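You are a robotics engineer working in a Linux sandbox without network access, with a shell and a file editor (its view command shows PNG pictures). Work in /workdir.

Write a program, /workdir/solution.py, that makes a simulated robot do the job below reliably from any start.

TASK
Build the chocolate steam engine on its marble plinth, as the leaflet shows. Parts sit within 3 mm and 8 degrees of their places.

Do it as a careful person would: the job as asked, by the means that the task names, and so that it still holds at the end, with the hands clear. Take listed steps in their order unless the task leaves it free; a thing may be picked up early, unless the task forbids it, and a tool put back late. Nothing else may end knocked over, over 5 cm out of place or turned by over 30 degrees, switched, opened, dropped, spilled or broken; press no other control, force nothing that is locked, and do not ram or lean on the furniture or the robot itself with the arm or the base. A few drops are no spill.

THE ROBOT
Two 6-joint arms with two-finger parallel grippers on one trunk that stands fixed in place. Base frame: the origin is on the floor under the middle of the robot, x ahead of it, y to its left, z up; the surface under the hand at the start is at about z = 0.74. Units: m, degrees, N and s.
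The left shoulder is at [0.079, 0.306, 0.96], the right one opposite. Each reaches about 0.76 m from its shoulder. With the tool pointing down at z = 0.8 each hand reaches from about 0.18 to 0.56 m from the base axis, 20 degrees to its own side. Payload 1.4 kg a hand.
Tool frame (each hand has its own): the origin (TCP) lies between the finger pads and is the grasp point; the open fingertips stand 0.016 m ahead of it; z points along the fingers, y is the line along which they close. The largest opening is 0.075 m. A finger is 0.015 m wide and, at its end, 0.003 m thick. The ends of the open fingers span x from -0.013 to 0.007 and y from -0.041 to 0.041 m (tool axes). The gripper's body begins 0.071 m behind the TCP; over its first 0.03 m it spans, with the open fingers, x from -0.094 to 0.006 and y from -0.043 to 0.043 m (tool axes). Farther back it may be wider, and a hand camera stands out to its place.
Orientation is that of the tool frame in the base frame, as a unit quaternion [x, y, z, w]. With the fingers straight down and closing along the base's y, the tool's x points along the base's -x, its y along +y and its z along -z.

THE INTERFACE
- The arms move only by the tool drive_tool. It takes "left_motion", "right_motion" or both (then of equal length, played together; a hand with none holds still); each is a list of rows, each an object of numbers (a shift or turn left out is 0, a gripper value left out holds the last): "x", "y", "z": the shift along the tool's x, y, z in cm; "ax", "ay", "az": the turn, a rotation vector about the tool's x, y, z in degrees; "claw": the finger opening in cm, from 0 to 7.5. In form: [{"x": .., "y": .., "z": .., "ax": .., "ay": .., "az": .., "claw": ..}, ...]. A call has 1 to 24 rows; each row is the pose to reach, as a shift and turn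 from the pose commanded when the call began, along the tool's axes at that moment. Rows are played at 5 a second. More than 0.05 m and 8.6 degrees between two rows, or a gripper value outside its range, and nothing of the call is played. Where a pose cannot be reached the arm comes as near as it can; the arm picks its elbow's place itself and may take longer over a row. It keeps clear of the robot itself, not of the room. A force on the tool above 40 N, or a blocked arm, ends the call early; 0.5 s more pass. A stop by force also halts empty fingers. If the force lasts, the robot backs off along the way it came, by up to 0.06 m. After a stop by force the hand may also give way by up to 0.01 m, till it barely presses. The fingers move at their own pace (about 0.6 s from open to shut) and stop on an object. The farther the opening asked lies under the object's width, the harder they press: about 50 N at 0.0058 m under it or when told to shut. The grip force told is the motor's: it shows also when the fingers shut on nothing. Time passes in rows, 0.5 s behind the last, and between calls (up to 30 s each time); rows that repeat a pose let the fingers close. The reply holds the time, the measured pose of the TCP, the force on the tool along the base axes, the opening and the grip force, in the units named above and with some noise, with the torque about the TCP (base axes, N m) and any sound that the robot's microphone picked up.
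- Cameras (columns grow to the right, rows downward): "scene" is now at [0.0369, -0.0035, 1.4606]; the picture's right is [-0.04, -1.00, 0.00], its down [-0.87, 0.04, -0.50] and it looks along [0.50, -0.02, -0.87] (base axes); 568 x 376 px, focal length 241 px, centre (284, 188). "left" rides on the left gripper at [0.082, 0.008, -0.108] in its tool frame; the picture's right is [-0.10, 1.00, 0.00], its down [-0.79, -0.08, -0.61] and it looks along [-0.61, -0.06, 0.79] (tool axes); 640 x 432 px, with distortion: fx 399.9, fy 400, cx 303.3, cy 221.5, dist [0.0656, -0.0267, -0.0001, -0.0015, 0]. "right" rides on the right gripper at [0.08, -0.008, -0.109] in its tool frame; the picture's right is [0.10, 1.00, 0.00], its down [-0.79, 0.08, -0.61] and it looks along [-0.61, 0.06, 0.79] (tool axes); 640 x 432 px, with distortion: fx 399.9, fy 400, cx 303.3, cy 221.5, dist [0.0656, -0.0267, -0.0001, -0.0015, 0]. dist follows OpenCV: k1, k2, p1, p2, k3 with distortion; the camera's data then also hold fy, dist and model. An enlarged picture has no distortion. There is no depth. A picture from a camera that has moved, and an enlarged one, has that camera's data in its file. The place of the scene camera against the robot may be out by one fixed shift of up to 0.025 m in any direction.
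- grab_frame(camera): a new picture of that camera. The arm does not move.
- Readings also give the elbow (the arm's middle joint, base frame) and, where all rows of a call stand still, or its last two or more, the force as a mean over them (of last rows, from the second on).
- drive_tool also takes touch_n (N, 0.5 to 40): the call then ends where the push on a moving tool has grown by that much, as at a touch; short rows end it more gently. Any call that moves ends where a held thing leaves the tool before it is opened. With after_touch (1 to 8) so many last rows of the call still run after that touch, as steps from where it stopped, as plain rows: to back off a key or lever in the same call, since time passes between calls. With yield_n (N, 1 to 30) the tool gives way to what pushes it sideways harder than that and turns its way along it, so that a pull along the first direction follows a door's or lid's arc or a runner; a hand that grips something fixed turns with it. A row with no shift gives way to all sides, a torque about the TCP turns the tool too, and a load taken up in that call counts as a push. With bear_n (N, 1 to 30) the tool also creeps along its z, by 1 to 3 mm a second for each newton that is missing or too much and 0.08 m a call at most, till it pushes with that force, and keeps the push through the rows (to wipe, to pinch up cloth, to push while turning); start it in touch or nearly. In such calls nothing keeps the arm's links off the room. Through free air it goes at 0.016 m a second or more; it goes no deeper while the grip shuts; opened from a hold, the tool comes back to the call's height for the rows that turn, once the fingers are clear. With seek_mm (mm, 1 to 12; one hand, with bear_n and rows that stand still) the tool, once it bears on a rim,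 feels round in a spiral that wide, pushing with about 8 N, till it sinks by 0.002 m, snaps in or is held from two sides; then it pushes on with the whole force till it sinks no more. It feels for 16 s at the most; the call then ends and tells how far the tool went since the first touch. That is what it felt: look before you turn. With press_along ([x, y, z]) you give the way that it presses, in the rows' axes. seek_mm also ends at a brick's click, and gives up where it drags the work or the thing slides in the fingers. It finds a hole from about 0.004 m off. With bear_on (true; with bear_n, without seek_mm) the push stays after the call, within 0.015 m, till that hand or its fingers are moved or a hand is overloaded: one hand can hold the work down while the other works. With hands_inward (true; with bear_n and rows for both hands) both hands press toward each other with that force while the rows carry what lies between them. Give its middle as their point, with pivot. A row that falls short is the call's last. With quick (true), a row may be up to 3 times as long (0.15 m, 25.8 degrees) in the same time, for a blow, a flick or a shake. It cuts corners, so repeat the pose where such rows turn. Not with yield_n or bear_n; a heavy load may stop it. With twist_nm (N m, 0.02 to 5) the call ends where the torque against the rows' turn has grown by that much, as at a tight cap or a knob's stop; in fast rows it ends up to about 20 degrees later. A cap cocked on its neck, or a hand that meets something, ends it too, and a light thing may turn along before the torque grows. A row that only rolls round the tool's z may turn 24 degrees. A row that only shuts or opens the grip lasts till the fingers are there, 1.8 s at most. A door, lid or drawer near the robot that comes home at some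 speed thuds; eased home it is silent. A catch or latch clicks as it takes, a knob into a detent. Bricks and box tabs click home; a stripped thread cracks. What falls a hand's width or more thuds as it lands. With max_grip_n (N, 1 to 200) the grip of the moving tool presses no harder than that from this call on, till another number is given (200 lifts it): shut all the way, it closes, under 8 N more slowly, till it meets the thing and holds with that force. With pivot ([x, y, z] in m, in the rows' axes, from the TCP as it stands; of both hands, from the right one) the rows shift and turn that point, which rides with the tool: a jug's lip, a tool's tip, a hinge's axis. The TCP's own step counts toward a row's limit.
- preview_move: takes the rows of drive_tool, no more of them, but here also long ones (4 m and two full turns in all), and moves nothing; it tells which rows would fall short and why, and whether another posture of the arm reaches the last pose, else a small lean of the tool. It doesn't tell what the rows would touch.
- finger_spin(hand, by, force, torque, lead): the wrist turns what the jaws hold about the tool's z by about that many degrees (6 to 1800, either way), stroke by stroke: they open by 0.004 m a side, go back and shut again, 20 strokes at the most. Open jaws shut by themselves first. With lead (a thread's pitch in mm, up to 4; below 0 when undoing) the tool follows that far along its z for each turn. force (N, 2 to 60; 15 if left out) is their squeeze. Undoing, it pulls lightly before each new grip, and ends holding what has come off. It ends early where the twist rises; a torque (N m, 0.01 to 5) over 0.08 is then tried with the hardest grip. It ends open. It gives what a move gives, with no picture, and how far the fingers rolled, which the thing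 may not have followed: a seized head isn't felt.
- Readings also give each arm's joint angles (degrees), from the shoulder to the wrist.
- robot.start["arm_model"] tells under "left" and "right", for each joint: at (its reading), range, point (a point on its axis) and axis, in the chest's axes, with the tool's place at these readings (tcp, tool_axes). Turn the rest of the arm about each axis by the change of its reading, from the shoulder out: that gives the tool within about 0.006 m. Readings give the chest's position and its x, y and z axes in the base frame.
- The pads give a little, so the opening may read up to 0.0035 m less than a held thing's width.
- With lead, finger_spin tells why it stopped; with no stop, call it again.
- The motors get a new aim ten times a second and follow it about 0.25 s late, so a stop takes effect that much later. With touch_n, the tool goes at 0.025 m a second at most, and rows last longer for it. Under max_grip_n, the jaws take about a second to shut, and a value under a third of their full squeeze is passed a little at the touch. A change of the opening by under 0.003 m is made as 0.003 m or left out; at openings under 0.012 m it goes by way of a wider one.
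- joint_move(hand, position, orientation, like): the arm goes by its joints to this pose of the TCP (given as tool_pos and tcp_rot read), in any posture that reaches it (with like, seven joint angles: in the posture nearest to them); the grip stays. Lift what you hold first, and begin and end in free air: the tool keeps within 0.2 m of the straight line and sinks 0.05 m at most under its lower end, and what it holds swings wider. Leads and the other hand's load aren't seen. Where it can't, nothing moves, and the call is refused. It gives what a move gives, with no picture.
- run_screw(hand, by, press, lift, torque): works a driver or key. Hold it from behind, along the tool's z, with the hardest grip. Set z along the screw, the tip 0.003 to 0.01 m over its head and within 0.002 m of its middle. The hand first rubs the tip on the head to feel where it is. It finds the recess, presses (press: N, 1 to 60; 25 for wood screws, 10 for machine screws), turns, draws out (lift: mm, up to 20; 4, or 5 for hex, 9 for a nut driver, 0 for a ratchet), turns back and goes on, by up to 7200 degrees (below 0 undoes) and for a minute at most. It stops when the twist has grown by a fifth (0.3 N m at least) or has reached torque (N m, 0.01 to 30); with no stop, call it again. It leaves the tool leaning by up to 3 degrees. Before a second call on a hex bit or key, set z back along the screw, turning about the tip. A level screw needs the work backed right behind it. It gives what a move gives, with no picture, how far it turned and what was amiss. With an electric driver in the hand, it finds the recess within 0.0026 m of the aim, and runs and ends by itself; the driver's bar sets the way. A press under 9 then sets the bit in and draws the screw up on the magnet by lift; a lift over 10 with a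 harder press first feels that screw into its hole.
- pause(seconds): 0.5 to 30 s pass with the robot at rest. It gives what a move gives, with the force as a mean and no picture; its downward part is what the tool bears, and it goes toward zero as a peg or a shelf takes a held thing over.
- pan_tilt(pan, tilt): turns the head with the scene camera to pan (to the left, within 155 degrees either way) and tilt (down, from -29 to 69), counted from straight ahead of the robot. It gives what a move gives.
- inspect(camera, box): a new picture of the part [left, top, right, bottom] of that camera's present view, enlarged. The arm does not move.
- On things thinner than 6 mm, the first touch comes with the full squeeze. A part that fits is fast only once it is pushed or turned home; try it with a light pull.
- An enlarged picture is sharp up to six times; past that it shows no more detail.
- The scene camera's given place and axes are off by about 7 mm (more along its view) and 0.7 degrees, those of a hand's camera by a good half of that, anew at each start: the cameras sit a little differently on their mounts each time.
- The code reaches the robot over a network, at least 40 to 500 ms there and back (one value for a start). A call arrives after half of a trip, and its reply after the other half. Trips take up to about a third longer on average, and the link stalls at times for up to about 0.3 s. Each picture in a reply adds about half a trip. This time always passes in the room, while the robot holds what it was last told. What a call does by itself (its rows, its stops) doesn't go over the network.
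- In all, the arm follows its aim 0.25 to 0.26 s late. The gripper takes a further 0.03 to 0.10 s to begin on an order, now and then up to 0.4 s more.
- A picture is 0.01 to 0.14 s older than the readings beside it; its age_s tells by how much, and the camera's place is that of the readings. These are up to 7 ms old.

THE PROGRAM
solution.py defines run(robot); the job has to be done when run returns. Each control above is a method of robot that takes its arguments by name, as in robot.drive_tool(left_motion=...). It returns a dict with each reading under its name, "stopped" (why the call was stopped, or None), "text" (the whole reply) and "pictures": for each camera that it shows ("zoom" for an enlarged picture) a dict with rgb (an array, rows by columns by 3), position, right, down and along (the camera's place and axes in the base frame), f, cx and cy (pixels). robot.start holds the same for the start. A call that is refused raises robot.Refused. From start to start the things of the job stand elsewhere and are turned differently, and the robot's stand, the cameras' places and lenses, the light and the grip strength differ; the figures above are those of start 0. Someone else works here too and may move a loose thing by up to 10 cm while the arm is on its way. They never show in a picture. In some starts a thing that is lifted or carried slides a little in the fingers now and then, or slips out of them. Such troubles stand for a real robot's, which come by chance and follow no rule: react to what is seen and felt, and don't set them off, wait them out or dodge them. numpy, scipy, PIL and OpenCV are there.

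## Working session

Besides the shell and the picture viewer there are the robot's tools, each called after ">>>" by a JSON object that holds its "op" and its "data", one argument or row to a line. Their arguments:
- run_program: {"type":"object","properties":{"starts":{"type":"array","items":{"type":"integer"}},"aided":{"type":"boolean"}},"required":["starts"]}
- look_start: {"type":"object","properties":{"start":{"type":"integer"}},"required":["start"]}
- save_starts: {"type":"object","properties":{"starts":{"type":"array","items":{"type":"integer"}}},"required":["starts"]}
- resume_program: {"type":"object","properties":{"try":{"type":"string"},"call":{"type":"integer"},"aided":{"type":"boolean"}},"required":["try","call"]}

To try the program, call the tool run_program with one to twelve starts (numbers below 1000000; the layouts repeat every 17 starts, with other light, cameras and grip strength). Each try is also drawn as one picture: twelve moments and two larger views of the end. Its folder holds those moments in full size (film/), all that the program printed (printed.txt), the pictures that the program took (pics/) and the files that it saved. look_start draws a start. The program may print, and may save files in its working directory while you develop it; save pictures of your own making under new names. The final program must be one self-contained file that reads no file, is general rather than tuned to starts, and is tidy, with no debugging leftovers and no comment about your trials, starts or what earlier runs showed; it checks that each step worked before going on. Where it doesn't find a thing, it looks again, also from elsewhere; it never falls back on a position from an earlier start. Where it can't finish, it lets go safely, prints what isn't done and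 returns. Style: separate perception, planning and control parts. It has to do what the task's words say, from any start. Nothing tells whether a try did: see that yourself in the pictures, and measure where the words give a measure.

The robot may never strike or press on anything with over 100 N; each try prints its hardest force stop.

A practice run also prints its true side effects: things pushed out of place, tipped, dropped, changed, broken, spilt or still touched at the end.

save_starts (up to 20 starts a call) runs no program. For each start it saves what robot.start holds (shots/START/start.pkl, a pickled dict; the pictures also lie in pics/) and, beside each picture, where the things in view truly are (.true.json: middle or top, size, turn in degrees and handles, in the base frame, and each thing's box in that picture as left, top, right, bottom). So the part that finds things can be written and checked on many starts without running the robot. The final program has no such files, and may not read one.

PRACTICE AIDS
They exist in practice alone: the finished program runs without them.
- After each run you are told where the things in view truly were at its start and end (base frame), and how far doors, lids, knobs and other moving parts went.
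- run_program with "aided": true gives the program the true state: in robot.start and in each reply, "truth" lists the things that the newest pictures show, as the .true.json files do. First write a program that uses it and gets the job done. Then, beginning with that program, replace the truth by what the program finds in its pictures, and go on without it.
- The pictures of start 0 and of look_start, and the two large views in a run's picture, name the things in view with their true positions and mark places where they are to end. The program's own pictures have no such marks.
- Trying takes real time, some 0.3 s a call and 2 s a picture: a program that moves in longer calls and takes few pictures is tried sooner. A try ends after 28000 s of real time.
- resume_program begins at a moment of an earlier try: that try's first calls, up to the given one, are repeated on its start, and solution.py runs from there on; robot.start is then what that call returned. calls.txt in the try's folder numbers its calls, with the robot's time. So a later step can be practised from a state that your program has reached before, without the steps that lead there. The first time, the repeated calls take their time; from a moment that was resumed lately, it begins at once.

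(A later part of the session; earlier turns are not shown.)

```bash
cd /workdir && cat src/60_grasping.py src/62_paths.py
```

```text
# ======================================================================================
# Planning: grasps, and chains of them from where a part lies to its seat
# ======================================================================================

HOVER, LIFT, MOST_DROP = 45 * MM, 35 * MM, 6 * MM
SPARE_TO_TAKE, SPARE_TO_LEAVE = 10 * MM, 5 * MM
WIDEST, PAD = 75 * MM, 8 * MM * Z
PAD_DEPTHS = (13, 0.6), (9, 0.2), (4, 0.0), (-2, 0.0)  # where the pads press, in mm ahead of the TCP, and the cost
REGRASP_COST, FAILURE_COST = 4.0, 8.0


def clearance(poses, balls, bodies, far, table=True):
    """For each pose, the least distance (at most far) of the balls that ride on it from the bodies and the table."""
    points = apply(poses, balls[:, :3])
    room = np.minimum(points[..., 2] - TABLE_Z - balls[:, 3] if table else np.full(points.shape[:-1], far), far)
    limit = np.broadcast_to(far + balls[:, 3], room.shape).ravel()
    flat = points.reshape(-1, 3)
    low, high = flat.min(0) - limit.max(), flat.max(0) + limit.max()
    for body in bodies:
        corners = body.corners
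        if (corners.max(0) > low).all() and (corners.min(0) < high).all():
            distance = body.shape.distance(apply(inv(body.pose), flat), limit)
            room = np.minimum(room, distance.reshape(room.shape) - balls[:, 3])
    return room.min(-1)


def part_balls(shape):
    points = shape.surface_points(max(5 * MM, shape.radius / 9))
    return np.column_stack([points, np.zeros(len(points))])


def way_out(tools):
    """The direction in which open fingers come to a part and leave it."""
    return unit(Z - tools[..., :3, 2])


def moved(T, by):
    return shift(by) @ T


def drawn_back(tools, distance):
    return moved(tools, distance * way_out(tools))


@dataclass(eq=False)
class Grasp:
    """The tool's pose in the part's frame; risk is the cost of its coming off if that pose is missed.

    askew is how the part turns, in the tool frame, as the fingers close.
    """
    tool: np.ndarray
    width: float
    cost: float = 0.0
    risk: float = 0.0
    askew: np.ndarray = field(default_factory=lambda: np.eye(4))
    spare: float = SPARE_TO_TAKE

    @property
    def opening(self):
        return min(self.width + self.spare, WIDEST)


def overlap(shape, point, axis, width, tools):
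    """By how much each of these tool poses may be missed before a pad is off the face that it is to press."""
    ways = turns_about(Y, 24)[:, :3, 2].T
    pad = np.array([(x, 0, z) for z, *ends in FINGER[:5, :3] for x in ends]) * MM
    margins = []
    for side in BOTH:
        contact = point + side * axis * width / 2
        pieces = [piece for piece in shape.pieces if np.maximum(piece.low - contact, contact - piece.high).max() < 8 * MM]
        heights = [side * (piece.corners - contact) @ axis for piece in pieces]
        face = np.vstack([piece.corners[height > -0.7 * MM] for piece, height in zip(pieces, heights)])
        margins.append((pad @ ways).max(0) - (apply(inv(tools), face) @ ways).min(1))
    return np.min(margins, (0, 2))


@functools.cache
def grasps_of(kind, step):
    """All ways, step apart, to pinch a part so that only the pads touch it."""
    grasps = []
    for point, axis, width, cost in kind.pinches:
        point, width, across = np.array(point) * MM, width * MM, unit(np.cross(axis, Z if abs(axis[2]) < 0.7 else Y))
        around = rot(np.arange(0, 2 * np.pi - 1e-6, step)[:, None] * axis) @ np.stack([across, axis, np.cross(across, axis)], 1)
        for depth, shallow in PAD_DEPTHS:
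            tools = pose(around, point) @ shift(np.array([0.3 * (13 - depth) - 1, 0, -depth]) * MM)
            tools = tools[clearance(tools, hand_balls(width), [Body(np.eye(4), kind.shape)], 1 * MM, False) > -0.8 * MM]
            if len(tools):
                risks = 3 * np.maximum(1 - overlap(kind.shape, point, axis, width, tools) / (12 * MM), 0) ** 2
                grasps += [Grasp(tool, width, cost + shallow, risk) for tool, risk in zip(tools, risks)]
    return grasps


def heights_above_table(tools, openings):
    """A quick estimate of how high the fingertips, and the hand's body with its camera, are."""
    up, height = tools[..., 2, :3], tools[..., 2, 3] - TABLE_Z
    tips = np.array([(3.5, 0, 15.5), (-6, 0, 13), (-18, 0, 0), (6, 0, 12)]) * MM
    bulk = np.array([(x, s * y, z) for x, y, z in ((-95, 45, -62), (6, 45, -62), (98, 18, -110)) for s in BOTH]) * MM
    return height + (up @ tips.T).min(-1) - np.abs(up[..., 1]) * openings / 2, height + (up @ bulk.T).min(-1)


def stakes(T):
    """How much more a failed grasp counts where the part might be pushed out of reach."""
    out = min(np.linalg.norm((T[:3, 3] - base)[:2]) for base in ARM_BASE.values())
    return np.interp(out, (0.56, 0.68), (1, 6))


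def hazard(risks, bulk_heights, room):
    """What may spoil the taking of a part: little overlap, the camera close to the table, the arm at its limits."""
    return risks + 1.5 * np.maximum(1 - bulk_heights / (12 * MM), 0) ** 2 + np.maximum(1 - room / (10 * DEG), 0) ** 2


def reaching_grasps(T, kind, models, most=400):
    """For a part at the edge of reach: the best pinches in fine steps, which may also come at it askew."""
    grasps = grasps_of(kind, 3 * DEG)
    turns = np.array([(a, 0, b) for a in range(-30, 31, 10) for b in range(-30, 31, 10) if np.hypot(a, b) < 33]) * DEG
    askew, angles = shift(PAD) @ pose(rot(turns)) @ shift(-PAD), np.linalg.norm(turns, axis=1)
    square = T @ kind.symmetries[:, None] @ np.array([g.tool for g in grasps])
    outward = np.max([square[..., :3, 2] @ unit((T[:3, 3] - base) * (1, 1, 0)) for base in ARM_BASE.values()], 0)
    s, g = np.nonzero((square[..., 2, 2] < -0.1) & (outward > 0.3))
    tools = square[s, g, None] @ askew
    widths, costs, risks = np.array([(grasp.width, grasp.cost, grasp.risk) for grasp in grasps]).T[..., None]
    spares, risks = SPARE_TO_TAKE + 0.7 * np.minimum(widths, 40 * MM) * angles, risks + (angles / (25 * DEG)) ** 2
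    tips, bulk = heights_above_table(tools, (widths + spares)[g])
    k, a = np.nonzero((tips > 1 * MM) & (bulk > 1 * MM))
    room = np.max([m.joints(tools[k, a], 1)[1] for m in models], 0)
    best = np.full(spares.shape, np.inf)
    np.minimum.at(best, (g[k], a), np.where(room > 2 * DEG, hazard(risks[g[k], a], bulk[k, a], room), np.inf))
    chosen = np.argsort(stakes(T) * best + costs, axis=None)[:min(most, np.isfinite(best).sum())]
    return [Grasp(grasps[k].tool, grasps[k].width, grasps[k].cost, risks[k, a], askew[a], spares[k, a])
            for k, a in zip(*np.unravel_index(chosen, best.shape))]


def crowding(room, wanted, least):
    return np.where(room > least, ((wanted - room) / (2.5 * MM)) ** 2, np.inf)


class Station:
    """A pose at which the part is taken or left, with the cost of each arm, grasp and symmetry there.

    The costs begin as low estimates; check works out the real ones of those that matter.
    """

    def __init__(self, planner, T, fee=0.0, seat=None, source=False):
        self.planner, self.pose, self.fee, self.seat, self.source = planner, T, fee, seat, source
        self.frames = planner.taking if source else planner.holding
        self.openings = planner.openings if source else planner.widths + SPARE_TO_LEAVE
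        self.least_height = -0.5 * MM if source or seat else -MOST_DROP
        self.cost = np.full((len(SIDES), len(self.frames), len(planner.kind.symmetries)), np.inf, np.float32)
        self.checked = np.zeros(self.cost.shape, bool)
        g, s = np.nonzero(np.einsum("sj,gj->gs", (T @ planner.kind.symmetries)[:, 2, :3], self.frames[:, :3, 2]) < -0.15)
        high = np.minimum(*heights_above_table(self.tools(g, s), self.openings[g])) > self.least_height - 1 * MM
        g, s = g[high], s[high]
        tools = self.tools(g, s)
        for arm, model in enumerate(planner.models):
            q, room = inverse(model.side, moved(tools, -model.state[model.SHIFT]))
            fine = (room > -8 * DEG) & (np.abs(q[:, 4]) < 75 * DEG)
            self.cost[arm, g[fine], s[fine]] = 0.9 * self.posture_costs(g, tools, q, room + 8 * DEG)[fine]
        self.best, self.batch = self.cost.min(-1), 12

    def tools(self, g, s):
        return self.pose @ self.planner.kind.symmetries[s] @ self.frames[g]

    def posture_costs(self, g, tools, q, room):
        """Upright hands with room at all joints work best; over a seat the camera should see well what matters."""
        tilt = np.arccos(np.clip(-tools[:, 2, 2], -1, 1))
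        cost = (tilt / (45 * DEG)) ** 2 + (q[:, 4] / (55 * DEG)) ** 4 + 2 * np.maximum(1 - room / (15 * DEG), 0) ** 2
        if self.source:
            bulk = heights_above_table(tools, self.openings[g])[1]
            return cost + stakes(self.pose) * hazard(self.planner.risks[g], bulk, room)
        if self.seat:
            sight = tools[:, :3, :3] @ unit(nominal_mount("left")[:3, 3] * (1, 0, 1))
            tight = self.pose[:3, :3] @ self.seat.tight
            return cost + 2 * np.maximum(1 - sight[:, 2] / 0.6, 0) ** 2 + 8 * np.sum(np.cross(tools[:, :3, 1], tight) ** 2, 1)
        return cost

    def check(self, arm, priority):
        """Work out the real costs of the most promising unchecked choices of that arm."""
        order = np.where(self.checked[arm], np.inf, self.cost[arm] + priority[:, None])
        self.batch = min(2 * self.batch, 200)
        chosen = np.argsort(order, axis=None)[:self.batch]
        g, s = np.unravel_index(chosen[np.isfinite(order.ravel()[chosen])], order.shape)
        self.cost[arm, g, s] = np.maximum(self.real_costs(arm, g, self.tools(g, s)), self.cost[arm, g, s])
        self.checked[arm, g, s], self.best = True, self.cost.min(-1)

    def real_costs(self, arm, g, tools):
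        """What it costs that arm to come to these tool poses with these grasps, and to go away again."""
        planner, way = self.planner, way_out(tools)
        sweep = np.stack([moved(tools, by) for by in (0 * way, 0.2 * HOVER * way, 0.5 * HOVER * way, HOVER * way,
                                                      0.4 * LIFT * Z, LIFT * Z)])
        q, room = planner.models[arm].joints(sweep[[0, 3, 5]], 1)
        cost = self.posture_costs(g, tools, q[0], room.min(0)) + FAILURE_COST * planner.failures_near(arm, tools)
        cost[(room.min(0) < 2 * DEG) | (np.abs(q[..., 4]).max(0) > 70 * DEG)] = np.inf
        sizes = np.round(np.column_stack([planner.widths[g], self.openings[g]]), 3)
        for width, opening in np.unique(sizes[np.isfinite(cost)], axis=0):
            these, shut, apart = np.flatnonzero((sizes == (width, opening)).all(1)), hand_balls(width), hand_balls(opening)
            for poses, balls, bodies, wanted, least in (
                    (sweep[:1], apart, planner.boards, 3 * MM, self.least_height),
                    (sweep[[0, 4, 5]], shut, planner.obstacles, 5 * MM, planner.least_room),
                    (sweep[:4], apart, [Body(self.pose, planner.kind.shape)], 1.5 * MM, -0.6 * MM),
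                    (sweep[:4], apart, planner.obstacles, 3 * MM, -2.5 * MM if self.seat else 0)):
                these = these[np.isfinite(cost[these])]
                if len(these):
                    room = clearance(poses[:, these], balls, bodies, wanted, bodies is planner.boards).min(0)
                    cost[these] += crowding(room, wanted, least)
        return cost

    def choice(self, arm, g):
        """The best symmetry for that arm and grasp."""
        return int(self.cost[arm, g].argmin())


@dataclass(eq=False)
class Transfer:
    """One carry of a part: the arm, its grasp, the tool's pose to take it, and the part's pose where it is left."""
    side: str
    grasp: Grasp
    symmetry: np.ndarray
    goal: np.ndarray
    seat: Seat
    cost: float
    taking_cost: float

    def taking(self, thing):
        return thing.pose @ self.symmetry @ self.grasp.tool @ self.grasp.askew

    def grip(self, thing, tool):
        """The part's pose in the tool frame once the fingers, closing at that pose, have squared and centred it."""
        planned = self.symmetry @ self.grasp.tool
        found = inv(tool) @ thing.pose @ planned
        squared = shift(PAD) @ pose(turn_between(found[:3, 1], Y)) @ shift(-PAD) @ found
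        return moved(squared, -squared[1, 3] * Y) @ inv(planned)


class TransferPlanner:
    """Finds the cheapest chain of carries, by way of free places on the table, and gives the first of them."""

    def __init__(self, scene, models, thing, seats, failures=(), favoured=None, regrasps=0):
        self.scene, self.models, self.thing, self.kind, self.seats = scene, models, thing, thing.kind, seats
        self.boards = [t for t in scene.things if t.kind is BOARD]
        self.obstacles = [t for t in scene.without(thing) if t.kind is not BOARD] + [TRUNK]
        self.failures, self.regrasp_cost, self.least_room = failures, REGRASP_COST * (1 + regrasps), -0.3 * MM
        self.arm_fee = np.array([[0.0 if favoured in (None, side) else 0.4] for side in SIDES])
        corners = thing.corners
        self.sunk = max((floor_height(corners, self.boards) - corners[:, 2]).max(), 0) * Z

    def failures_near(self, arm, tools):
        """How often this arm has failed at nearly each of these poses."""
        gaps = [pose_gap(tools, T) for side, T in self.failures if side == SIDES[arm]]
        return sum((distance < 8 * MM) & (angle < 20 * DEG) for distance, angle in gaps)

    def _use(self, grasps):
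        self.grasps = grasps
        self.holding = np.array([g.tool for g in grasps])
        self.taking = np.array([g.tool @ g.askew for g in grasps])
        self.widths, self.openings, self.fees, self.risks = np.array([(g.width, g.opening, g.cost, g.risk) for g in grasps]).T

    def _source(self):
        return Station(self, moved(self.thing.pose, self.sunk), source=True)

    def _seat_stations(self):
        return [Station(self, moved(self.scene.seat_pose(seat), height * MM * Z), (height / 5) ** 2, seat)
                for seat in self.seats for height in (0, *seat.slides)]

    def _table_stations(self, rests):
        """For each pose of rest and each region of the table, the place with the most room round the part."""
        balls = part_balls(self.kind.shape)
        boards, others = self.boards, self.obstacles
        x, y = np.meshgrid(np.linspace(0.29, 0.62, 12), np.linspace(-0.5, 0.5, 36))
        places = np.stack([x, y, 0 * x], -1).reshape(6, 6, 3, 4, 3).swapaxes(1, 2).reshape(18, 24, 3)
        places[..., 2] = floor_height(places, boards)
        stations = []
        for rest in rests:
            poses = moved(rest, places)
            outline = apply(poses, self.kind.shape.centre + 1.3 * (balls[::3, :3] - self.kind.shape.centre))
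            flat = (floor_height(outline, boards) == places[..., 2:]).all(-1) & (outline[..., 0].min(-1) > 0.23)
            room = np.zeros(flat.shape)
            room[flat] = clearance(poses[flat], balls[::3], others, 50 * MM, False)
            fees = 2 * (1 - room / (50 * MM)) ** 2 + 0.5 * (places[..., 2] > TABLE_Z) + 2 * (rest[2, 2] < 0.9)
            fees[room < 15 * MM] = np.inf
            stations += [Station(self, poses[region, k], fees[region, k] + self.regrasp_cost)
                         for region, k in enumerate(fees.argmin(1)) if np.isfinite(fees[region, k])]
        return stations

    def _cheapest(self, start, stations, direct):
        """The cheapest chain by the present costs, as (station, arm, grasp, cost of the rest of the chain by grasp)."""
        best = np.array([station.best for station in stations])
        fees = np.array([station.fee for station in stations])[:, None, None]
        final = np.array([direct or station.seat is not None for station in stations])
        leaving = [np.where(final[:, None, None], best + fees, np.inf)]
        for _ in range(0 if final.all() else 3):
            onward = (best + self.fees + self.risks + leaving[-1].min(0)).min((1, 2), keepdims=True)
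            leaving.append(best + fees + np.where(final[:, None, None], 0, onward))
        chain, here, taking = [], None, start + self.arm_fee
        for options in reversed(leaving):
            total = taking + self.fees + options
            k, arm, g = np.unravel_index(total.argmin(), total.shape)
            chain.append((here, stations[k], arm, g, total[k, arm, g], (self.fees + options[k])[arm],
                          (self.fees + taking)[arm]))
            here, taking = stations[k], best[k] + self.risks
            if final[k]:
                break
        return chain

    def _solve(self, source, start, stations, direct=False, most=np.inf):
        """The first carry of the cheapest chain, which ends at a seat or, if direct, at any of the stations."""
        for _ in range(300):
            chain = self._cheapest(source.best if source else start, stations, direct)
            if not chain[0][4] < most:
                return None
            unchecked = [(station, arm, priority) for origin, goal, arm, g, _, after, before in chain
                         for station, priority in ((origin or source, after), (goal, before))
                         if station and not station.checked[arm, g, station.choice(arm, g)]]
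            if not unchecked:
                _, goal, arm, g, cost = chain[0][:5]
                symmetries = self.kind.symmetries
                return Transfer(SIDES[arm], self.grasps[g], symmetries[source.choice(arm, g) if source else 0],
                                goal.pose @ symmetries[goal.choice(arm, g)], goal.seat, float(cost),
                                float(source.best[arm, g]) if source else 0.0)
            for station, arm, priority in unchecked:
                station.check(arm, priority)
        return None

    def allows(self, transfer):
        """Whether the part, as it lies now, can still be taken as that carry has it."""
        self._use([transfer.grasp])
        tool = moved(transfer.taking(self.thing), self.sunk)
        return self._source().real_costs(SIDES.index(transfer.side), [0], tool[None])[0] < transfer.cost + 1

    def plan(self, in_hand=None):
        """The first carry, or None. in_hand is the (side, grasp) that already holds the part.

        A part in the hand that has no way to a seat is to be left on the table.
        """
        self.least_room = -1.5 * MM if in_hand else -0.3 * MM
        rests = list(self.kind.rests(self.kind.downs, 30 * DEG))
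        stages = [(15, [], REGRASP_COST + 2), (15, rests[:1], 12), (5, rests[:1], 40), (15, rests, np.inf)]
        plans = []
        for step, rests, good_enough in stages:
            grasps = grasps_of(self.kind, step * DEG)
            if in_hand:
                grasps = [in_hand[1]] + grasps
            elif good_enough > 12 and stakes(self.thing.pose) > 1:
                grasps = grasps + reaching_grasps(moved(self.thing.pose, self.sunk), self.kind, self.models)
            self._use(grasps)
            source = None if in_hand else self._source()
            start = np.full((len(SIDES), len(grasps)), np.inf)
            if in_hand:
                start[SIDES.index(in_hand[0]), 0] = 0
            stations = self._seat_stations() + (self._table_stations(np.concatenate(rests)) if rests else [])
            plans += filter(None, [self._solve(source, start, stations)])
            if plans and min(p.cost for p in plans) < good_enough:
                break
        if in_hand and not plans:
            return self._solve(None, start, stations, direct=True)
        return min(plans, key=lambda p: p.cost, default=None)

    def seating_cost(self, most):
        """The cost, but no more than most, of putting the part into its seat with the best of all grasps."""
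        self._use(grasps_of(self.kind, 15 * DEG))
        transfer = self._solve(None, np.zeros((len(SIDES), len(self.grasps))), self._seat_stations(), most=most)
        return transfer.cost if transfer else most

    def plan_slide(self, poses, fees):
        """The best way to take hold of the thing and slide it to one of these poses, or None."""
        self._use(grasps_of(self.kind, 15 * DEG))
        return self._solve(self._source(), None, [Station(self, T, fee) for T, fee in zip(poses, fees)], direct=True)


# ======================================================================================
# Planning: free ways for an arm, and places to look from
# ======================================================================================

def parked(side):
    """Joint angles at which the arm is beside the table, out of the other's way and the scene camera's."""
    return np.array([80 if side == "left" else -80, -10, 112, 70, 0, 0]) * DEG


def joint_line(vias, step=1.5 * DEG):
    parts = [np.linspace(a, b, int(np.abs(b - a).max() / step) + 2)[1:] for a, b in zip(vias, vias[1:])]
    return np.vstack([vias[0]] + parts)


def free_way(model, start, goal, balls, obstacles, margin):
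    """Joint readings from start to goal, as low as keeps the balls on the tool that margin clear; None if none does.

    Near both ends the way may be as close to things as the ends themselves are.
    """
    ends = model.tool(np.array([start, goal]))
    at_ends = np.minimum(clearance(ends, balls, obstacles, margin), margin) - 1 * MM
    radial = unit((ends[:, :3, 3] - ARM_BASE[model.side]) * (1, 1, 0))
    best, best_slack = None, -margin / 2
    for level, inward in itertools.product(TABLE_Z + np.array([0, 90, 130, 170, 220, 280]) * MM, (0, 0.06, 0.14)):
        raised = moved(ends, np.maximum(level - ends[:, 2, 3:], 0) * Z - inward * radial)
        vias = within_limits(model.joints(raised, 1)[0], 3 * DEG) if level > TABLE_Z or inward else []
        way = joint_line([start, *vias, goal])
        tools = model.tool(way)
        from_ends = np.linalg.norm(tools[:, None, :3, 3] - ends[:, :3, 3], axis=-1)
        needed = np.minimum((at_ends + 0.2 * from_ends).min(1), margin)
        slack = (clearance(tools, balls, obstacles, margin) - needed).min()
        if slack >= 0:
            return way
        if slack > best_slack:
            best, best_slack = way, slack
    return best


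def clear_above(model, tool, balls, obstacles):
    """Joint readings that put the tool just high enough over that pose to be well clear, or as high as it reaches."""
    raised = moved(tool, (LIFT + np.arange(5)[:, None] * 12 * MM) * Z)
    q, room = model.joints(raised)
    reached = max(np.cumprod(room > 3 * DEG).sum(), 1)
    return q[clearance(raised[:reached], balls, obstacles, 14 * MM).argmax()]


def way_down(tool, balls, obstacles, lowest, margin=7 * MM):
    """The sideways offset that leaves most room to come down to that far over a tool pose, and where it gets narrow."""
    heights = np.arange(lowest, LIFT + 50 * MM, 3 * MM)
    offsets = np.vstack([0 * X] + [reach * MM * turns_about(Z, 8)[:, :3, 0] for reach in (2, 4, 6)])
    lacking = margin - clearance(moved(tool, offsets[:, None] + heights[:, None] * Z), balls, obstacles, margin)
    best = (np.sum(lacking ** 2, 1) + 0.3 * np.sum(offsets ** 2, 1)).argmin()
    return offsets[best], max(heights[lacking[best] > 0.5 * MM], default=0) + 3 * MM


def hand_turns(heading, tilt, roll):
    """Orientations of a tool that leans by tilt from pointing down, toward that heading, and is rolled about itself."""
    return rot(heading * Z) @ rot((np.pi / 2 - tilt) * Y) @ rot(roll * X) @ TOOL_AT_ZERO


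def viewpoints(model, target, distance, obstacles, count, margin, blockers=()):
    """Joint readings at which the hand camera has the target above the fingers and not behind the blockers.

    They are as unlike each other, and the readings of the last look, as may be.
    """
    outward = np.arctan2(*(target - ARM_BASE[model.side])[1::-1])
    swing, tilt, roll = np.reshape(np.meshgrid(np.arange(-45, 46, 15), np.arange(-15, 61, 15), np.arange(-105, 106, 15)),
                                   (3, -1, 1)) * DEG
    R = hand_turns(outward + swing, tilt, roll)
    tools = pose(R, target - R @ apply(model.mount, distance * unit([0, -0.25, 1])))
    q, room = model.joints(tools, 1)
    sights = unit((tools @ model.mount)[:, :3, 3] - target)
    fine = np.flatnonzero((room > 10 * DEG) & (np.abs(q[:, 4]) < 50 * DEG) & (sights[:, 2] > 0.35))
    if len(fine):
        fine = fine[clearance(tools[fine], hand_balls(WIDEST)[::3], obstacles, margin) >= margin - 1e-9]
    if not len(fine):
        return viewpoints(model, target, distance + 0.04, obstacles, count, margin, blockers) if distance < 0.35 else []
    q, sights = q[fine], sights[fine]
    lines = shift(target + np.linspace(15 * MM, 120 * MM, 12)[:, None, None] * sights)
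    worth = 2 * sights[:, 2] - 3 * (clearance(lines, np.zeros((1, 4)), blockers, 4 * MM, False).min(0) < 3 * MM)
    last_sight = unit((model.tool(model.last_q) @ model.mount)[:3, 3] - target)
    traits, chosen = np.hstack([q, 3 * sights]), [np.r_[model.last_q, 3 * last_sight]]
    for _ in range(count):
        novelty = np.linalg.norm(traits[:, None] - chosen, axis=-1).min(1)
        chosen.append(traits[np.argmax(np.minimum(novelty, 2.5) + worth - 0.1 * np.abs(q[:, 4:]).sum(1))])
    return [trait[:6] for trait in chosen[1:]]
```

```bash
cd /workdir && cat src/56_scene.py src/64_sliding.py src/20_kinematics.py
```

```text
# ======================================================================================
# Perception: keeping track of the things and of the arms' true poses
# ======================================================================================

FIXTURES = [PLINTH, LEAFLET, BOARD, BOARD]
PARTS = sorted((seat.kind for seat in SEATS), key=lambda kind: -kind.shape.radius)
FEW_EDGES = 25
PLACE_MM, PLACE_DEG = 2.6, 7
SEATED_SPREAD = spread_of((0.5 * MM, 0.5 * MM, 0.3 * MM), (0.3 * DEG, 0.3 * DEG, 0.7 * DEG))
SEATED_TURN = np.array([0.5, 0.5, 2.5]) * DEG


def levelled(T, z):
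    return pose(turn_between(T[:3, 2], Z) @ T[:3, :3], [T[0, 3], T[1, 3], z])


def without_each(items, others):
    """The items, less one for each of the others."""
    items = list(items)
    for other in others:
        if other in items:
            items.remove(other)
    return items


class Scene:
    """The things known to lie on the table or to sit on the engine."""

    def __init__(self):
        self.things = []

    def first(self, kind):
        return next((t for t in self.things if t.kind is kind), None)

    def loose(self, kind=None):
        return [t for t in self.things if t.kind in PARTS and t.seat is None and kind in (None, t.kind)]

    def occupant(self, seat):
        return next((t for t in self.things if t.seat is seat), None)

    def engine(self):
        return [self.first(PLINTH)] + [t for t in self.things if t.seat]

    def without(self, thing):
        return [t for t in self.things if t is not thing]

    def missing(self, kinds):
        return without_each(kinds, [thing.kind for thing in self.things])

    def seat_pose(self, seat):
        return self.first(seat.carrier).pose @ shift(np.array(seat.place) * MM)

    def reseat(self):
        """Keep the seated parts level in their seats, and within the play that these leave them."""
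        for thing in filter(None, map(self.occupant, SEATS)):
            place = thing.kind.nearest_twin(self.seat_pose(thing.seat), thing.pose)
            play = np.array([thing.seat.play, thing.seat.play, 0.3]) * MM
            turn = np.clip(rotvec(thing.pose[:3, :3] @ place[:3, :3].T), -SEATED_TURN, SEATED_TURN)
            offset = np.clip(thing.pose[:3, 3] - place[:3, 3], -play, play)
            thing.pose = pose(rot(turn) @ place[:3, :3], place[:3, 3] + offset)

    def is_covered(self, thing):
        """Whether a part of a later step sits on this seated one."""
        return any(t.seat and (t.seat.carrier is thing.kind or (thing.kind, t.kind) == (WHEELSET, FOOTPLATE))
                   for t in self.things)

    def open_seats(self):
        """The empty seats of the first step that isn't done."""
        return next(filter(None, ([seat for seat in step if not self.occupant(seat)] for step in STEPS)), [])

    def add(self, thing):
        thing.spread = resting_spread(thing, 0.5 * MM if thing.kind is PLINTH else 2 * MM,
                                      0.1 * DEG if thing.kind is PLINTH else 2 * MM / thing.shape.radius, tilt=2 * DEG)
        self.things.append(thing)

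    def search(self, view, kinds, on_table=False, doubt=0.0):
        """Add those of the missing things that the view shows."""
        for kind in self.missing(kinds):
            thing = Finder(view, kind, self.things, on_table).find(doubt=doubt)
            if thing:
                self.add(thing)

    def relocate_engine(self, view):
        """Follow the plinth, and what sits on it, if it has been moved; tells how far that was."""
        engine, plinth = self.engine(), self.first(PLINTH)
        kind = Kind("engine", merged_shape(engine), ONCE, [-Z], [], enough_support=0.45)
        finder = Finder(view, kind, [t for t in self.things if t.kind is BOARD], True)
        found = finder.find(rival=Thing(plinth.pose, kind.shape, kind=kind))
        distance = np.linalg.norm(found.corners - apply(plinth.pose, kind.shape.corners), axis=1).max() if found else 0
        if distance < 2.5 * MM:
            return 0.0
        change = found.pose @ inv(plinth.pose)
        for thing in engine:
            thing.pose = change @ thing.pose
        return distance

    def forget_unseen(self, view):
        """Drop the things on the table that the view doesn't show where they are believed to be."""
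        for thing in [t for t in self.things if t not in self.engine() and not is_aloft(t)]:
            twin = thing.at(thing.pose, resting_spread(thing, 2 * MM, 3 * DEG))
            if locate_body(view, twin, self.without(thing), [twin.pose], 4 * MM)[0] < thing.kind.enough_support:
                self.things.remove(thing)

    def level(self, view):
        """Correct the camera's height and tilt till the fixtures, as it sees them, lie flat on the table."""
        self.things = [t for t in self.things if t.kind is not LEAFLET]
        guesses = [(t, t.pose) for t in self.things]
        for thing in self.things:
            thing.pose = levelled(thing.pose, TABLE_Z)
            thing.spread = resting_spread(thing, 50 * MM, 10 * DEG)
        Fit(view, self.things, self.things, [view.camera] + self.things, guesses)
        fixtures, self.things = self.things, []
        for thing in fixtures:
            self.add(thing)
        self.search(view, FIXTURES, True)


def locate_camera(view, things, doubtful=None):
    """Fit a hand camera, and within their spreads the things it shows, but for a doubtful one; gives the fit."""
    shown = [t for t in things if view.may_show(t)]
    marks = [t for t in shown if t.kind is not LEAFLET and t is not doubtful]
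    if not marks:
        return None
    centre = min((t.centre for t in marks), key=lambda c: np.linalg.norm(view.project(c) - view.middle))
    distance = max(view.local(centre)[2], 0.1)
    sd = np.sqrt(np.diag(view.camera.spread))
    window = 6 * MM + 3 * np.hypot(sd[:2], distance * sd[4:2:-1]).max()
    guess = inv(colour_shift(view, marks, distance, window)) @ view.camera.pose
    reaches = np.geomspace(np.clip(0.3 * window, 4 * MM, 10 * MM), 1.2 * MM, 4 if window > 25 * MM else 3)
    return Fit(view, shown, marks, [view.camera] + marks, [(view.camera, guess)], reaches)


def locate_body(view, body, others, guesses, window=10 * MM):
    """Fit one body, from the best of these poses or, if there is a window, of places that far beside them.

    Gives the share of its edges that the picture confirms, and their number.
    """
    prior, shown = body.pose, [t for t in others if t is not body and view.may_show(t)] + [body]
    results = []
    for guess, slide in itertools.product(guesses, (False, True) if window else (False,)):
        if slide:
            guess = colour_shift(view, [Body(guess, body.shape)], view.local(body.centre)[2], window) @ guess
        fit = Fit(view, shown, [body], [body], [(body, guess)], (4 * MM, 2 * MM, 1.2 * MM) if window else (2 * MM, 1.2 * MM))
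        share, count = fit.support(body)
        results.append((share - 0.03 * len(results) ** 0.5 - fit.strain() / 200, share, count, body.pose))
        body.pose = prior
        if results[-1][0] > 0.8 or (count < FEW_EDGES and len(results) == 1):
            break
    _, share, count, body.pose = max(results, key=lambda result: result[0])
    return share, count


def borne_out(view, thing, others):
    """How well another picture bears out a guess at a part's pose, as a factor of about 1 at best."""
    twin = thing.at(thing.pose, level_spread(thing.pose, 2 * MM, 1.5 * MM, 3 * DEG, 5 * DEG))
    fit = Fit(view, [t for t in others if view.may_show(t)] + [twin], [twin], [twin], reaches=(4 * MM, 2 * MM, 1.2 * MM))
    return max(credit(fit, twin), 0.3) if fit.support(twin)[1] >= FEW_EDGES else 0.7


def judge_seating(view, thing, place, others):
    """Whether a picture shows a part in its place (True), not there (False), or leaves it open (None).

    Also gives the pose in which it shows the part, if it does.
    """
    place = thing.kind.nearest_twin(place, thing.pose)
    home = thing.at(place, level_spread(place, 1.2 * MM, 0.3 * MM, 0.7 * DEG, 1.5 * DEG))
    share, count = locate_body(view, home, others, [place], 0)
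    if count < FEW_EDGES:
        return None, None
    astray = thing.at(place, level_spread(place, 3 * MM, 4 * MM, 6 * DEG, 6 * DEG))
    guesses = [moved(place, height * MM * Z) for height in (0, 4, 9)]
    if share < 0.85 and locate_body(view, astray, others, guesses)[0] > max(share + 0.15, 0.6):
        home = astray
    elif share < 0.55:
        return (False if share < 0.3 else None), None
    offset, angle = thing.kind.misfit(home.pose, place)
    return bool(np.linalg.norm(offset) < PLACE_MM * MM and angle < PLACE_DEG * DEG), home.pose


@dataclass(eq=False)
class Held(Thing):
    """A part in the hand, given in the tool frame; anchor is the pose in which it was last found to have settled."""
    anchor: np.ndarray = None
    measured: bool = False


def locate_held(view, held, mount, others):
    """Fit the part in the hand, which mostly stays as it was taken but may slide down or swing between the pads."""
    tool, to_part = view.camera.pose @ inv(mount), shift(-PAD) @ held.anchor
    swing = 2 * DEG if held.shape.spin_axis is not None else 5 * DEG
    steady = spread_of(0.5 * MM, 1 * DEG)
    loose = spread_of((0.9 * MM, 0.6 * MM, 0.9 * MM), (1.5 * DEG, swing, 1.5 * DEG))
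    loose[:3, :3] += np.outer(*[2.5 * MM * tool[2, :3] * (1, 0, 1)] * 2)
    stays, slid = [held.at(tool @ held.anchor, spread_seen_from(to_part, spread)) for spread in (steady, loose)]
    view.riders, riders = view.riders[:-1], view.riders
    share, count = locate_body(view, stays, others, [stays.pose], 0)
    if count >= FEW_EDGES:
        if share > 0.55:
            held.pose = inv(tool) @ stays.pose
        if share < 0.85 or not held.measured or pose_gap(held.pose, held.anchor)[0] > 1.2 * MM:
            swings = shift(PAD) @ pose(rot(np.array([0, -12, 12, -25, 25])[:, None] * DEG * Y)) @ shift(-PAD)
            better, count = locate_body(view, slid, others, tool @ swings @ held.anchor)
            moves = not held.measured or pose_gap(tool @ held.anchor, slid.pose)[0] > 1.5 * MM
            if count >= FEW_EDGES and better > max(0.55, share + (-0.03 if moves else 0.1)):
                held.pose = held.anchor = inv(tool) @ slid.pose
                held.measured = True
    view.riders = riders


def measure_mount(view, gap):
    """The hand camera's pose in the tool frame, from where it sees the open fingers; None if it doesn't."""
    tips, roots = [Body(np.eye(4), shape) for shape in finger_shapes(gap)]
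    camera = view.camera
    camera.spread = spread_of((3 * MM, 3 * MM, 5 * MM), 0.3 * DEG)
    guess = inv(colour_shift(view, [tips], 0.13, 12 * MM)) @ camera.pose
    fit = Fit(view, [tips, roots], [tips], [camera], [(camera, guess)], np.geomspace(6 * MM, 1.2 * MM, 4))
    return camera.pose if fit.support(tips)[0] > 0.7 else None


class ArmModel:
    """Learns from the hand camera how the tool's true pose differs from the one the joint readings give.

    Its state: joint offsets, the joints' sag under load, shift and tilt of the arm's base, and a
    remainder at the tool that fades as the arm moves on.
    """
    OFFSETS, SAG, SHIFT, TILT, REST = np.split(np.arange(21), [6, 10, 13, 15])
    DOUBT = np.r_[[2 * DEG] * 6, np.array([3, 3, 8, 8]) * DEG, 15 * MM, 15 * MM, 3 * MM, [0.3 * DEG] * 2,
                  [1.5 * MM] * 3, [0.3 * DEG] * 3]

    def __init__(self, side):
        self.side, self.mount, self.mount_measured = side, nominal_mount(side), False
        self.state, self.covariance = np.zeros(21), np.diag(self.DOUBT ** 2)
        self.last_q = np.zeros(6)

    def _fading(self, q):
        return np.exp(-np.linalg.norm(q - self.last_q, axis=-1, keepdims=True) / 0.8)

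    def _tool(self, q, state):
        points, T = arm_chain(self.side, q)
        across = np.stack([-np.sin(q[..., 0]), np.cos(q[..., 0]), 0 * q[..., 0]], -1)
        axes = np.stack([across] * 3 + [unit(np.cross(points[..., 3, :] - points[..., 2, :], across))], -2)
        levers = np.sum(np.cross(T[..., None, :3, 3] - points, -Z) * axes, -1)
        bent = q + state[self.OFFSETS]
        bent[..., 1:5] += levers * state[self.SAG]
        base = ARM_BASE[self.side]
        moved = pose(rot([*state[self.TILT], 0]), base + state[self.SHIFT]) @ shift(-base)
        return moved @ forward(self.side, bent) @ step_pose(state[self.REST] * self._fading(q))

    def tool(self, q):
        """The true tool poses at these joint readings."""
        return self._tool(q, self.state)

    def joints(self, T, rounds=2):
        """The joint readings at which the tool truly has these poses, and the room left to their limits."""
        q, room = inverse(self.side, T)
        for _ in range(rounds):
            q, room = inverse(self.side, T @ inv(self.tool(q)) @ forward(self.side, q))
        return q, room

    def camera(self, q):
        """Take note that the arm has moved to q; gives its camera, with the spread of what is known of it."""
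        keep = np.ones(21)
        keep[self.REST] = min(self._fading(q)[0], 0.98)
        self.state[self.REST] *= self._fading(q)
        self.covariance = self.covariance * np.outer(keep, keep) + np.diag((1 - keep ** 2) * self.DOUBT ** 2)
        self.last_q = q
        expected = self.tool(q) @ self.mount
        nudged = np.array([self._tool(q, self.state + nudge) @ self.mount for nudge in 1e-4 * np.eye(21)])
        self.slopes = pose_step(inv(expected) @ nudged).T / 1e-4
        return Body(expected, None, self.slopes @ self.covariance @ self.slopes.T)

    def shake(self, doubt):
        """Allow for the scene having shifted against the arm by about that much."""
        self.covariance[self.SHIFT[:2], self.SHIFT[:2]] += doubt ** 2

    def nearest_joints(self, T, point):
        """Joint readings, within the limits, that take a point of the tool where pose T has it, turned as alike as can be."""
        def miss(q):
            tool = self.tool(q)
            return np.r_[(apply(tool, point) - apply(T, point)) / MM, pose_step(inv(T) @ tool)[3:] / (2 * DEG)]

        q = self.joints(T)[0]
        low, high = within_limits(np.array([[-np.pi], [np.pi]]), 1.5 * DEG)
        if (q > low).all() and (q < high).all():
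            return q
        return least_squares(miss, within_limits(q, 2 * DEG), bounds=(low, high), x_scale=DEG, max_nfev=12).x

    def learn(self, camera, spread):
        """Take in where a picture showed that camera to be."""
        gain = self.covariance @ self.slopes.T @ np.linalg.inv(camera.spread)
        self.covariance -= gain @ (camera.spread - spread) @ gain.T
        for _ in range(3):
            self.state += gain @ pose_step(inv(self.tool(self.last_q) @ self.mount) @ camera.pose)


# ======================================================================================
# Planning: sliding things to where the arms can work on them
# ======================================================================================

STROKE, FINGERTIP = 45 * MM, np.array([2, 0, 15]) * MM
SITE_SHIFT, SITE_TURN, OVERSHOOT = 33 * MM, 21 * DEG, 1.3
EASY_SEATING, HOPELESS_SEATING = 4.0, 25.0


def stays_clear(thing, goals, others):
    """For each goal, whether the thing can slide there without meeting the others."""
    ways = np.array([blend(thing.pose, goal, np.linspace(0, 1, 7)) for goal in goals])
    room = clearance(moved(ways, 4 * MM * Z), part_balls(thing.shape), others, 3 * MM, False)
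    return room.min(1) > room[:, 0] - 0.5 * MM


def is_precarious(thing, transfer):
    """Whether a low part lies so far out that taking it in this way might well push it out of reach."""
    return transfer.taking_cost > 7 and stakes(thing.pose) > 3 and thing.corners[:, 2].max() < TABLE_Z + 42 * MM


def dragging_stroke(model, thing, others):
    """The tool pose at which the shut fingertips bear on a far part, and the shift that draws it in; None if none does."""
    outward = unit((thing.centre - ARM_BASE[model.side]) * (1, 1, 0))
    pulls = -STROKE * rot(np.array([0, 20, -20, 40, -40, 60, -60])[:, None] * DEG * Z) @ outward
    pull = pulls[stays_clear(thing, moved(thing.pose, pulls), others).argmax()]
    beyond, tilt, roll = np.reshape(np.meshgrid(np.linspace(-0.8, 0.4, 13), np.arange(30, 81, 5) * DEG,
                                                np.arange(-90, 91, 30) * DEG), (3, -1, 1))
    spots = thing.centre + beyond * ((thing.corners - thing.centre) @ outward).max() * outward
    tools = pose(hand_turns(np.arctan2(outward[1], outward[0]), tilt, roll), spots) @ shift(-FINGERTIP)
    lifts, balls = np.arange(thing.shape.radius, -10 * MM, -1 * MM)[:, None] * Z, hand_balls(0)
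    touches = clearance(moved(tools, lifts[:, None]), balls[balls[:, 2] > 0], [thing], 1 * MM, False) < 0
    tools = moved(tools, lifts[touches.argmax(0)])
    sweep = moved(tools, np.array([0 * Z, 15 * MM * Z, pull / 2, pull])[:, None])
    room = model.joints(sweep, 1)[1].min(0)
    clear = clearance(sweep, balls, others, 10 * MM).min(0)
    fine = touches.any(0) & (room > 1 * DEG) & (clear > 1 * MM) & (clearance(tools, balls, [thing], 1 * MM, False) > -1.5 * MM)
    worth = 3 * beyond[:, 0] - tilt[:, 0] + clear / (10 * MM) + np.minimum(room / (8 * DEG), 1)
    return (tools[np.where(fine, worth, -np.inf).argmax()], pull) if fine.any() else None


def awkwardness(scene, models, T, seats):
    """For each of these seats, how much harder than is easy it would be to fill with the plinth at that pose."""
    site, costs = Scene(), []
    site.things = [t.at(T) if t.kind is PLINTH else t for t in scene.things if t.kind in FIXTURES]
    for seat in SEATS:
        part = Thing(site.seat_pose(seat), seat.kind.shape, None, seat.kind, seat)
        if seat in seats:
            costs.append(TransferPlanner(site, models, part, [seat]).seating_cost(HOPELESS_SEATING))
        site.things.append(part)
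    return np.maximum(np.array(costs) - EASY_SEATING, 0)


def better_site(scene, models):
    """A slide of the bare plinth, by a little, that makes the engine much easier to build; None if there is none."""
    plinth = scene.first(PLINTH)
    present = awkwardness(scene, models, plinth.pose, SEATS)
    if present.sum() < 8:
        return None
    shifts = np.vstack([0 * X, SITE_SHIFT * turns_about(Z, 8)[2:7, :3, 0]])
    turns = pose(rot(np.array([0, -SITE_TURN, SITE_TURN])[:, None] * Z))
    poses = moved(plinth.pose @ turns, shifts[:, None]).reshape(-1, 4, 4)[1:]
    poses = poses[stays_clear(plinth, [blend(plinth.pose, T, 1.1) for T in poses], scene.without(plinth) + [TRUNK])]
    worst = [SEATS[k] for k in np.argsort(-present)[:4]]
    poses = sorted(poses, key=lambda T: awkwardness(scene, models, T, worst).sum())[:4]
    fees = [awkwardness(scene, models, T, SEATS).sum() for T in poses]
    transfer = TransferPlanner(scene, models, plinth, []).plan_slide(poses, fees) if poses else None
    return transfer if transfer and transfer.cost < present.sum() - 3 else None


# ======================================================================================
# Arm kinematics
# ======================================================================================

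SIDES = ("left", "right")
ARM_BASE = {"left": np.array([0.06, 0.3, 0.96]), "right": np.array([0.06, -0.3, 0.96])}
SHOULDER_OUT, UPPER_ARM, FOREARM, WRIST_LINK = 0.02, 0.264, np.array([0.245, 0, 0.06]), 0.074
WRIST_TO_TCP = np.array([0.044, 0, 0.1663])
TOOL_AT_ZERO = np.array([[0, 0, 1], [0, 1, 0], [-1, 0, 0]], float)
# base yaw, shoulder, elbow, wrist pitch, wrist yaw, roll
JOINT_LOW = np.array([-140, -88, -90, -88, -88, -118]) * DEG
JOINT_HIGH = np.array([140, 118, 175, 88, 88, 118]) * DEG


def within_limits(q, margin):
    """The nearest joint angles that keep this margin from the limits, and a wider one from a straight elbow."""
    return np.clip(q, np.where(np.arange(6) == 2, 15 * DEG + 3 * margin, JOINT_LOW + margin), JOINT_HIGH - margin)


def arm_chain(side, q):
    """Shoulder, elbow, wrist and hand centre (..., 4, 3) and the tool pose at joint angles q."""
    q = np.asarray(q, float)
    shape = q.shape[:-1]
    q = q.reshape(-1, 6)
    base = rot(q[:, :1] * Z)
    upper = base @ rot(q[:, 1:2] * Y)
    fore = upper @ rot((q[:, 2:3] - np.pi / 2) * Y)
    link = fore @ rot(q[:, 3:4] * Y)
    tool = link @ rot(q[:, 4:5] * Z) @ rot(q[:, 5:6] * X) @ TOOL_AT_ZERO
    steps = [ARM_BASE[side] + base @ X * SHOULDER_OUT, upper @ Z * UPPER_ARM, fore @ FOREARM, link @ X * WRIST_LINK]
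    points = np.cumsum(np.stack(steps, 1), 1)
    return points.reshape(shape + (4, 3)), pose(tool, points[:, 3] + tool @ WRIST_TO_TCP).reshape(shape + (4, 4))


def forward(side, q):
    return arm_chain(side, q)[1]


def inverse(side, T):
    """Joint angles (elbow up) for tool poses, and the room left to the nearest limit (negative: out of reach).

    Each millimetre left to the arm's full stretch counts as a degree of room.
    """
    shape = T.shape[:-2]
    T = T.reshape(-1, 4, 4)
    centre = T[:, :3, 3] - T[:, :3, :3] @ WRIST_TO_TCP - ARM_BASE[side]
    yaw = np.arctan2(centre[:, 1], centre[:, 0])
    M = rot(-yaw[:, None] * Z) @ T[:, :3, :3] @ TOOL_AT_ZERO.T
    pitch = np.arctan2(-M[:, 2, 0], M[:, 0, 0])
    out = np.hypot(centre[:, 0], centre[:, 1]) - SHOULDER_OUT - WRIST_LINK * np.cos(pitch)
    up = centre[:, 2] + WRIST_LINK * np.sin(pitch)
    fore, crank = np.linalg.norm(FOREARM), np.arctan2(FOREARM[2], FOREARM[0])
    cos_bend = (out ** 2 + up ** 2 - UPPER_ARM ** 2 - fore ** 2) / (2 * UPPER_ARM * fore)
    bend = np.arccos(np.clip(cos_bend, -1, np.cos(4 * DEG)))
    shoulder = np.arctan2(out, up) - np.arctan2(fore * np.sin(bend), UPPER_ARM + fore * np.cos(bend))
    elbow = bend + crank
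    wrist = (pitch - shoulder - elbow + 1.5 * np.pi) % (2 * np.pi) - np.pi
    q = np.stack([yaw, shoulder, elbow, wrist, np.arcsin(np.clip(M[:, 1, 0], -1, 1)),
                  np.arctan2(-M[:, 1, 2], M[:, 1, 1])], -1)
    stretch_left = (UPPER_ARM + fore - np.hypot(out, up)) / MM * DEG
    room = np.minimum(np.minimum(q - JOINT_LOW, JOINT_HIGH - q).min(-1), stretch_left)
    return q.reshape(shape + (6,)), room.reshape(shape)
```

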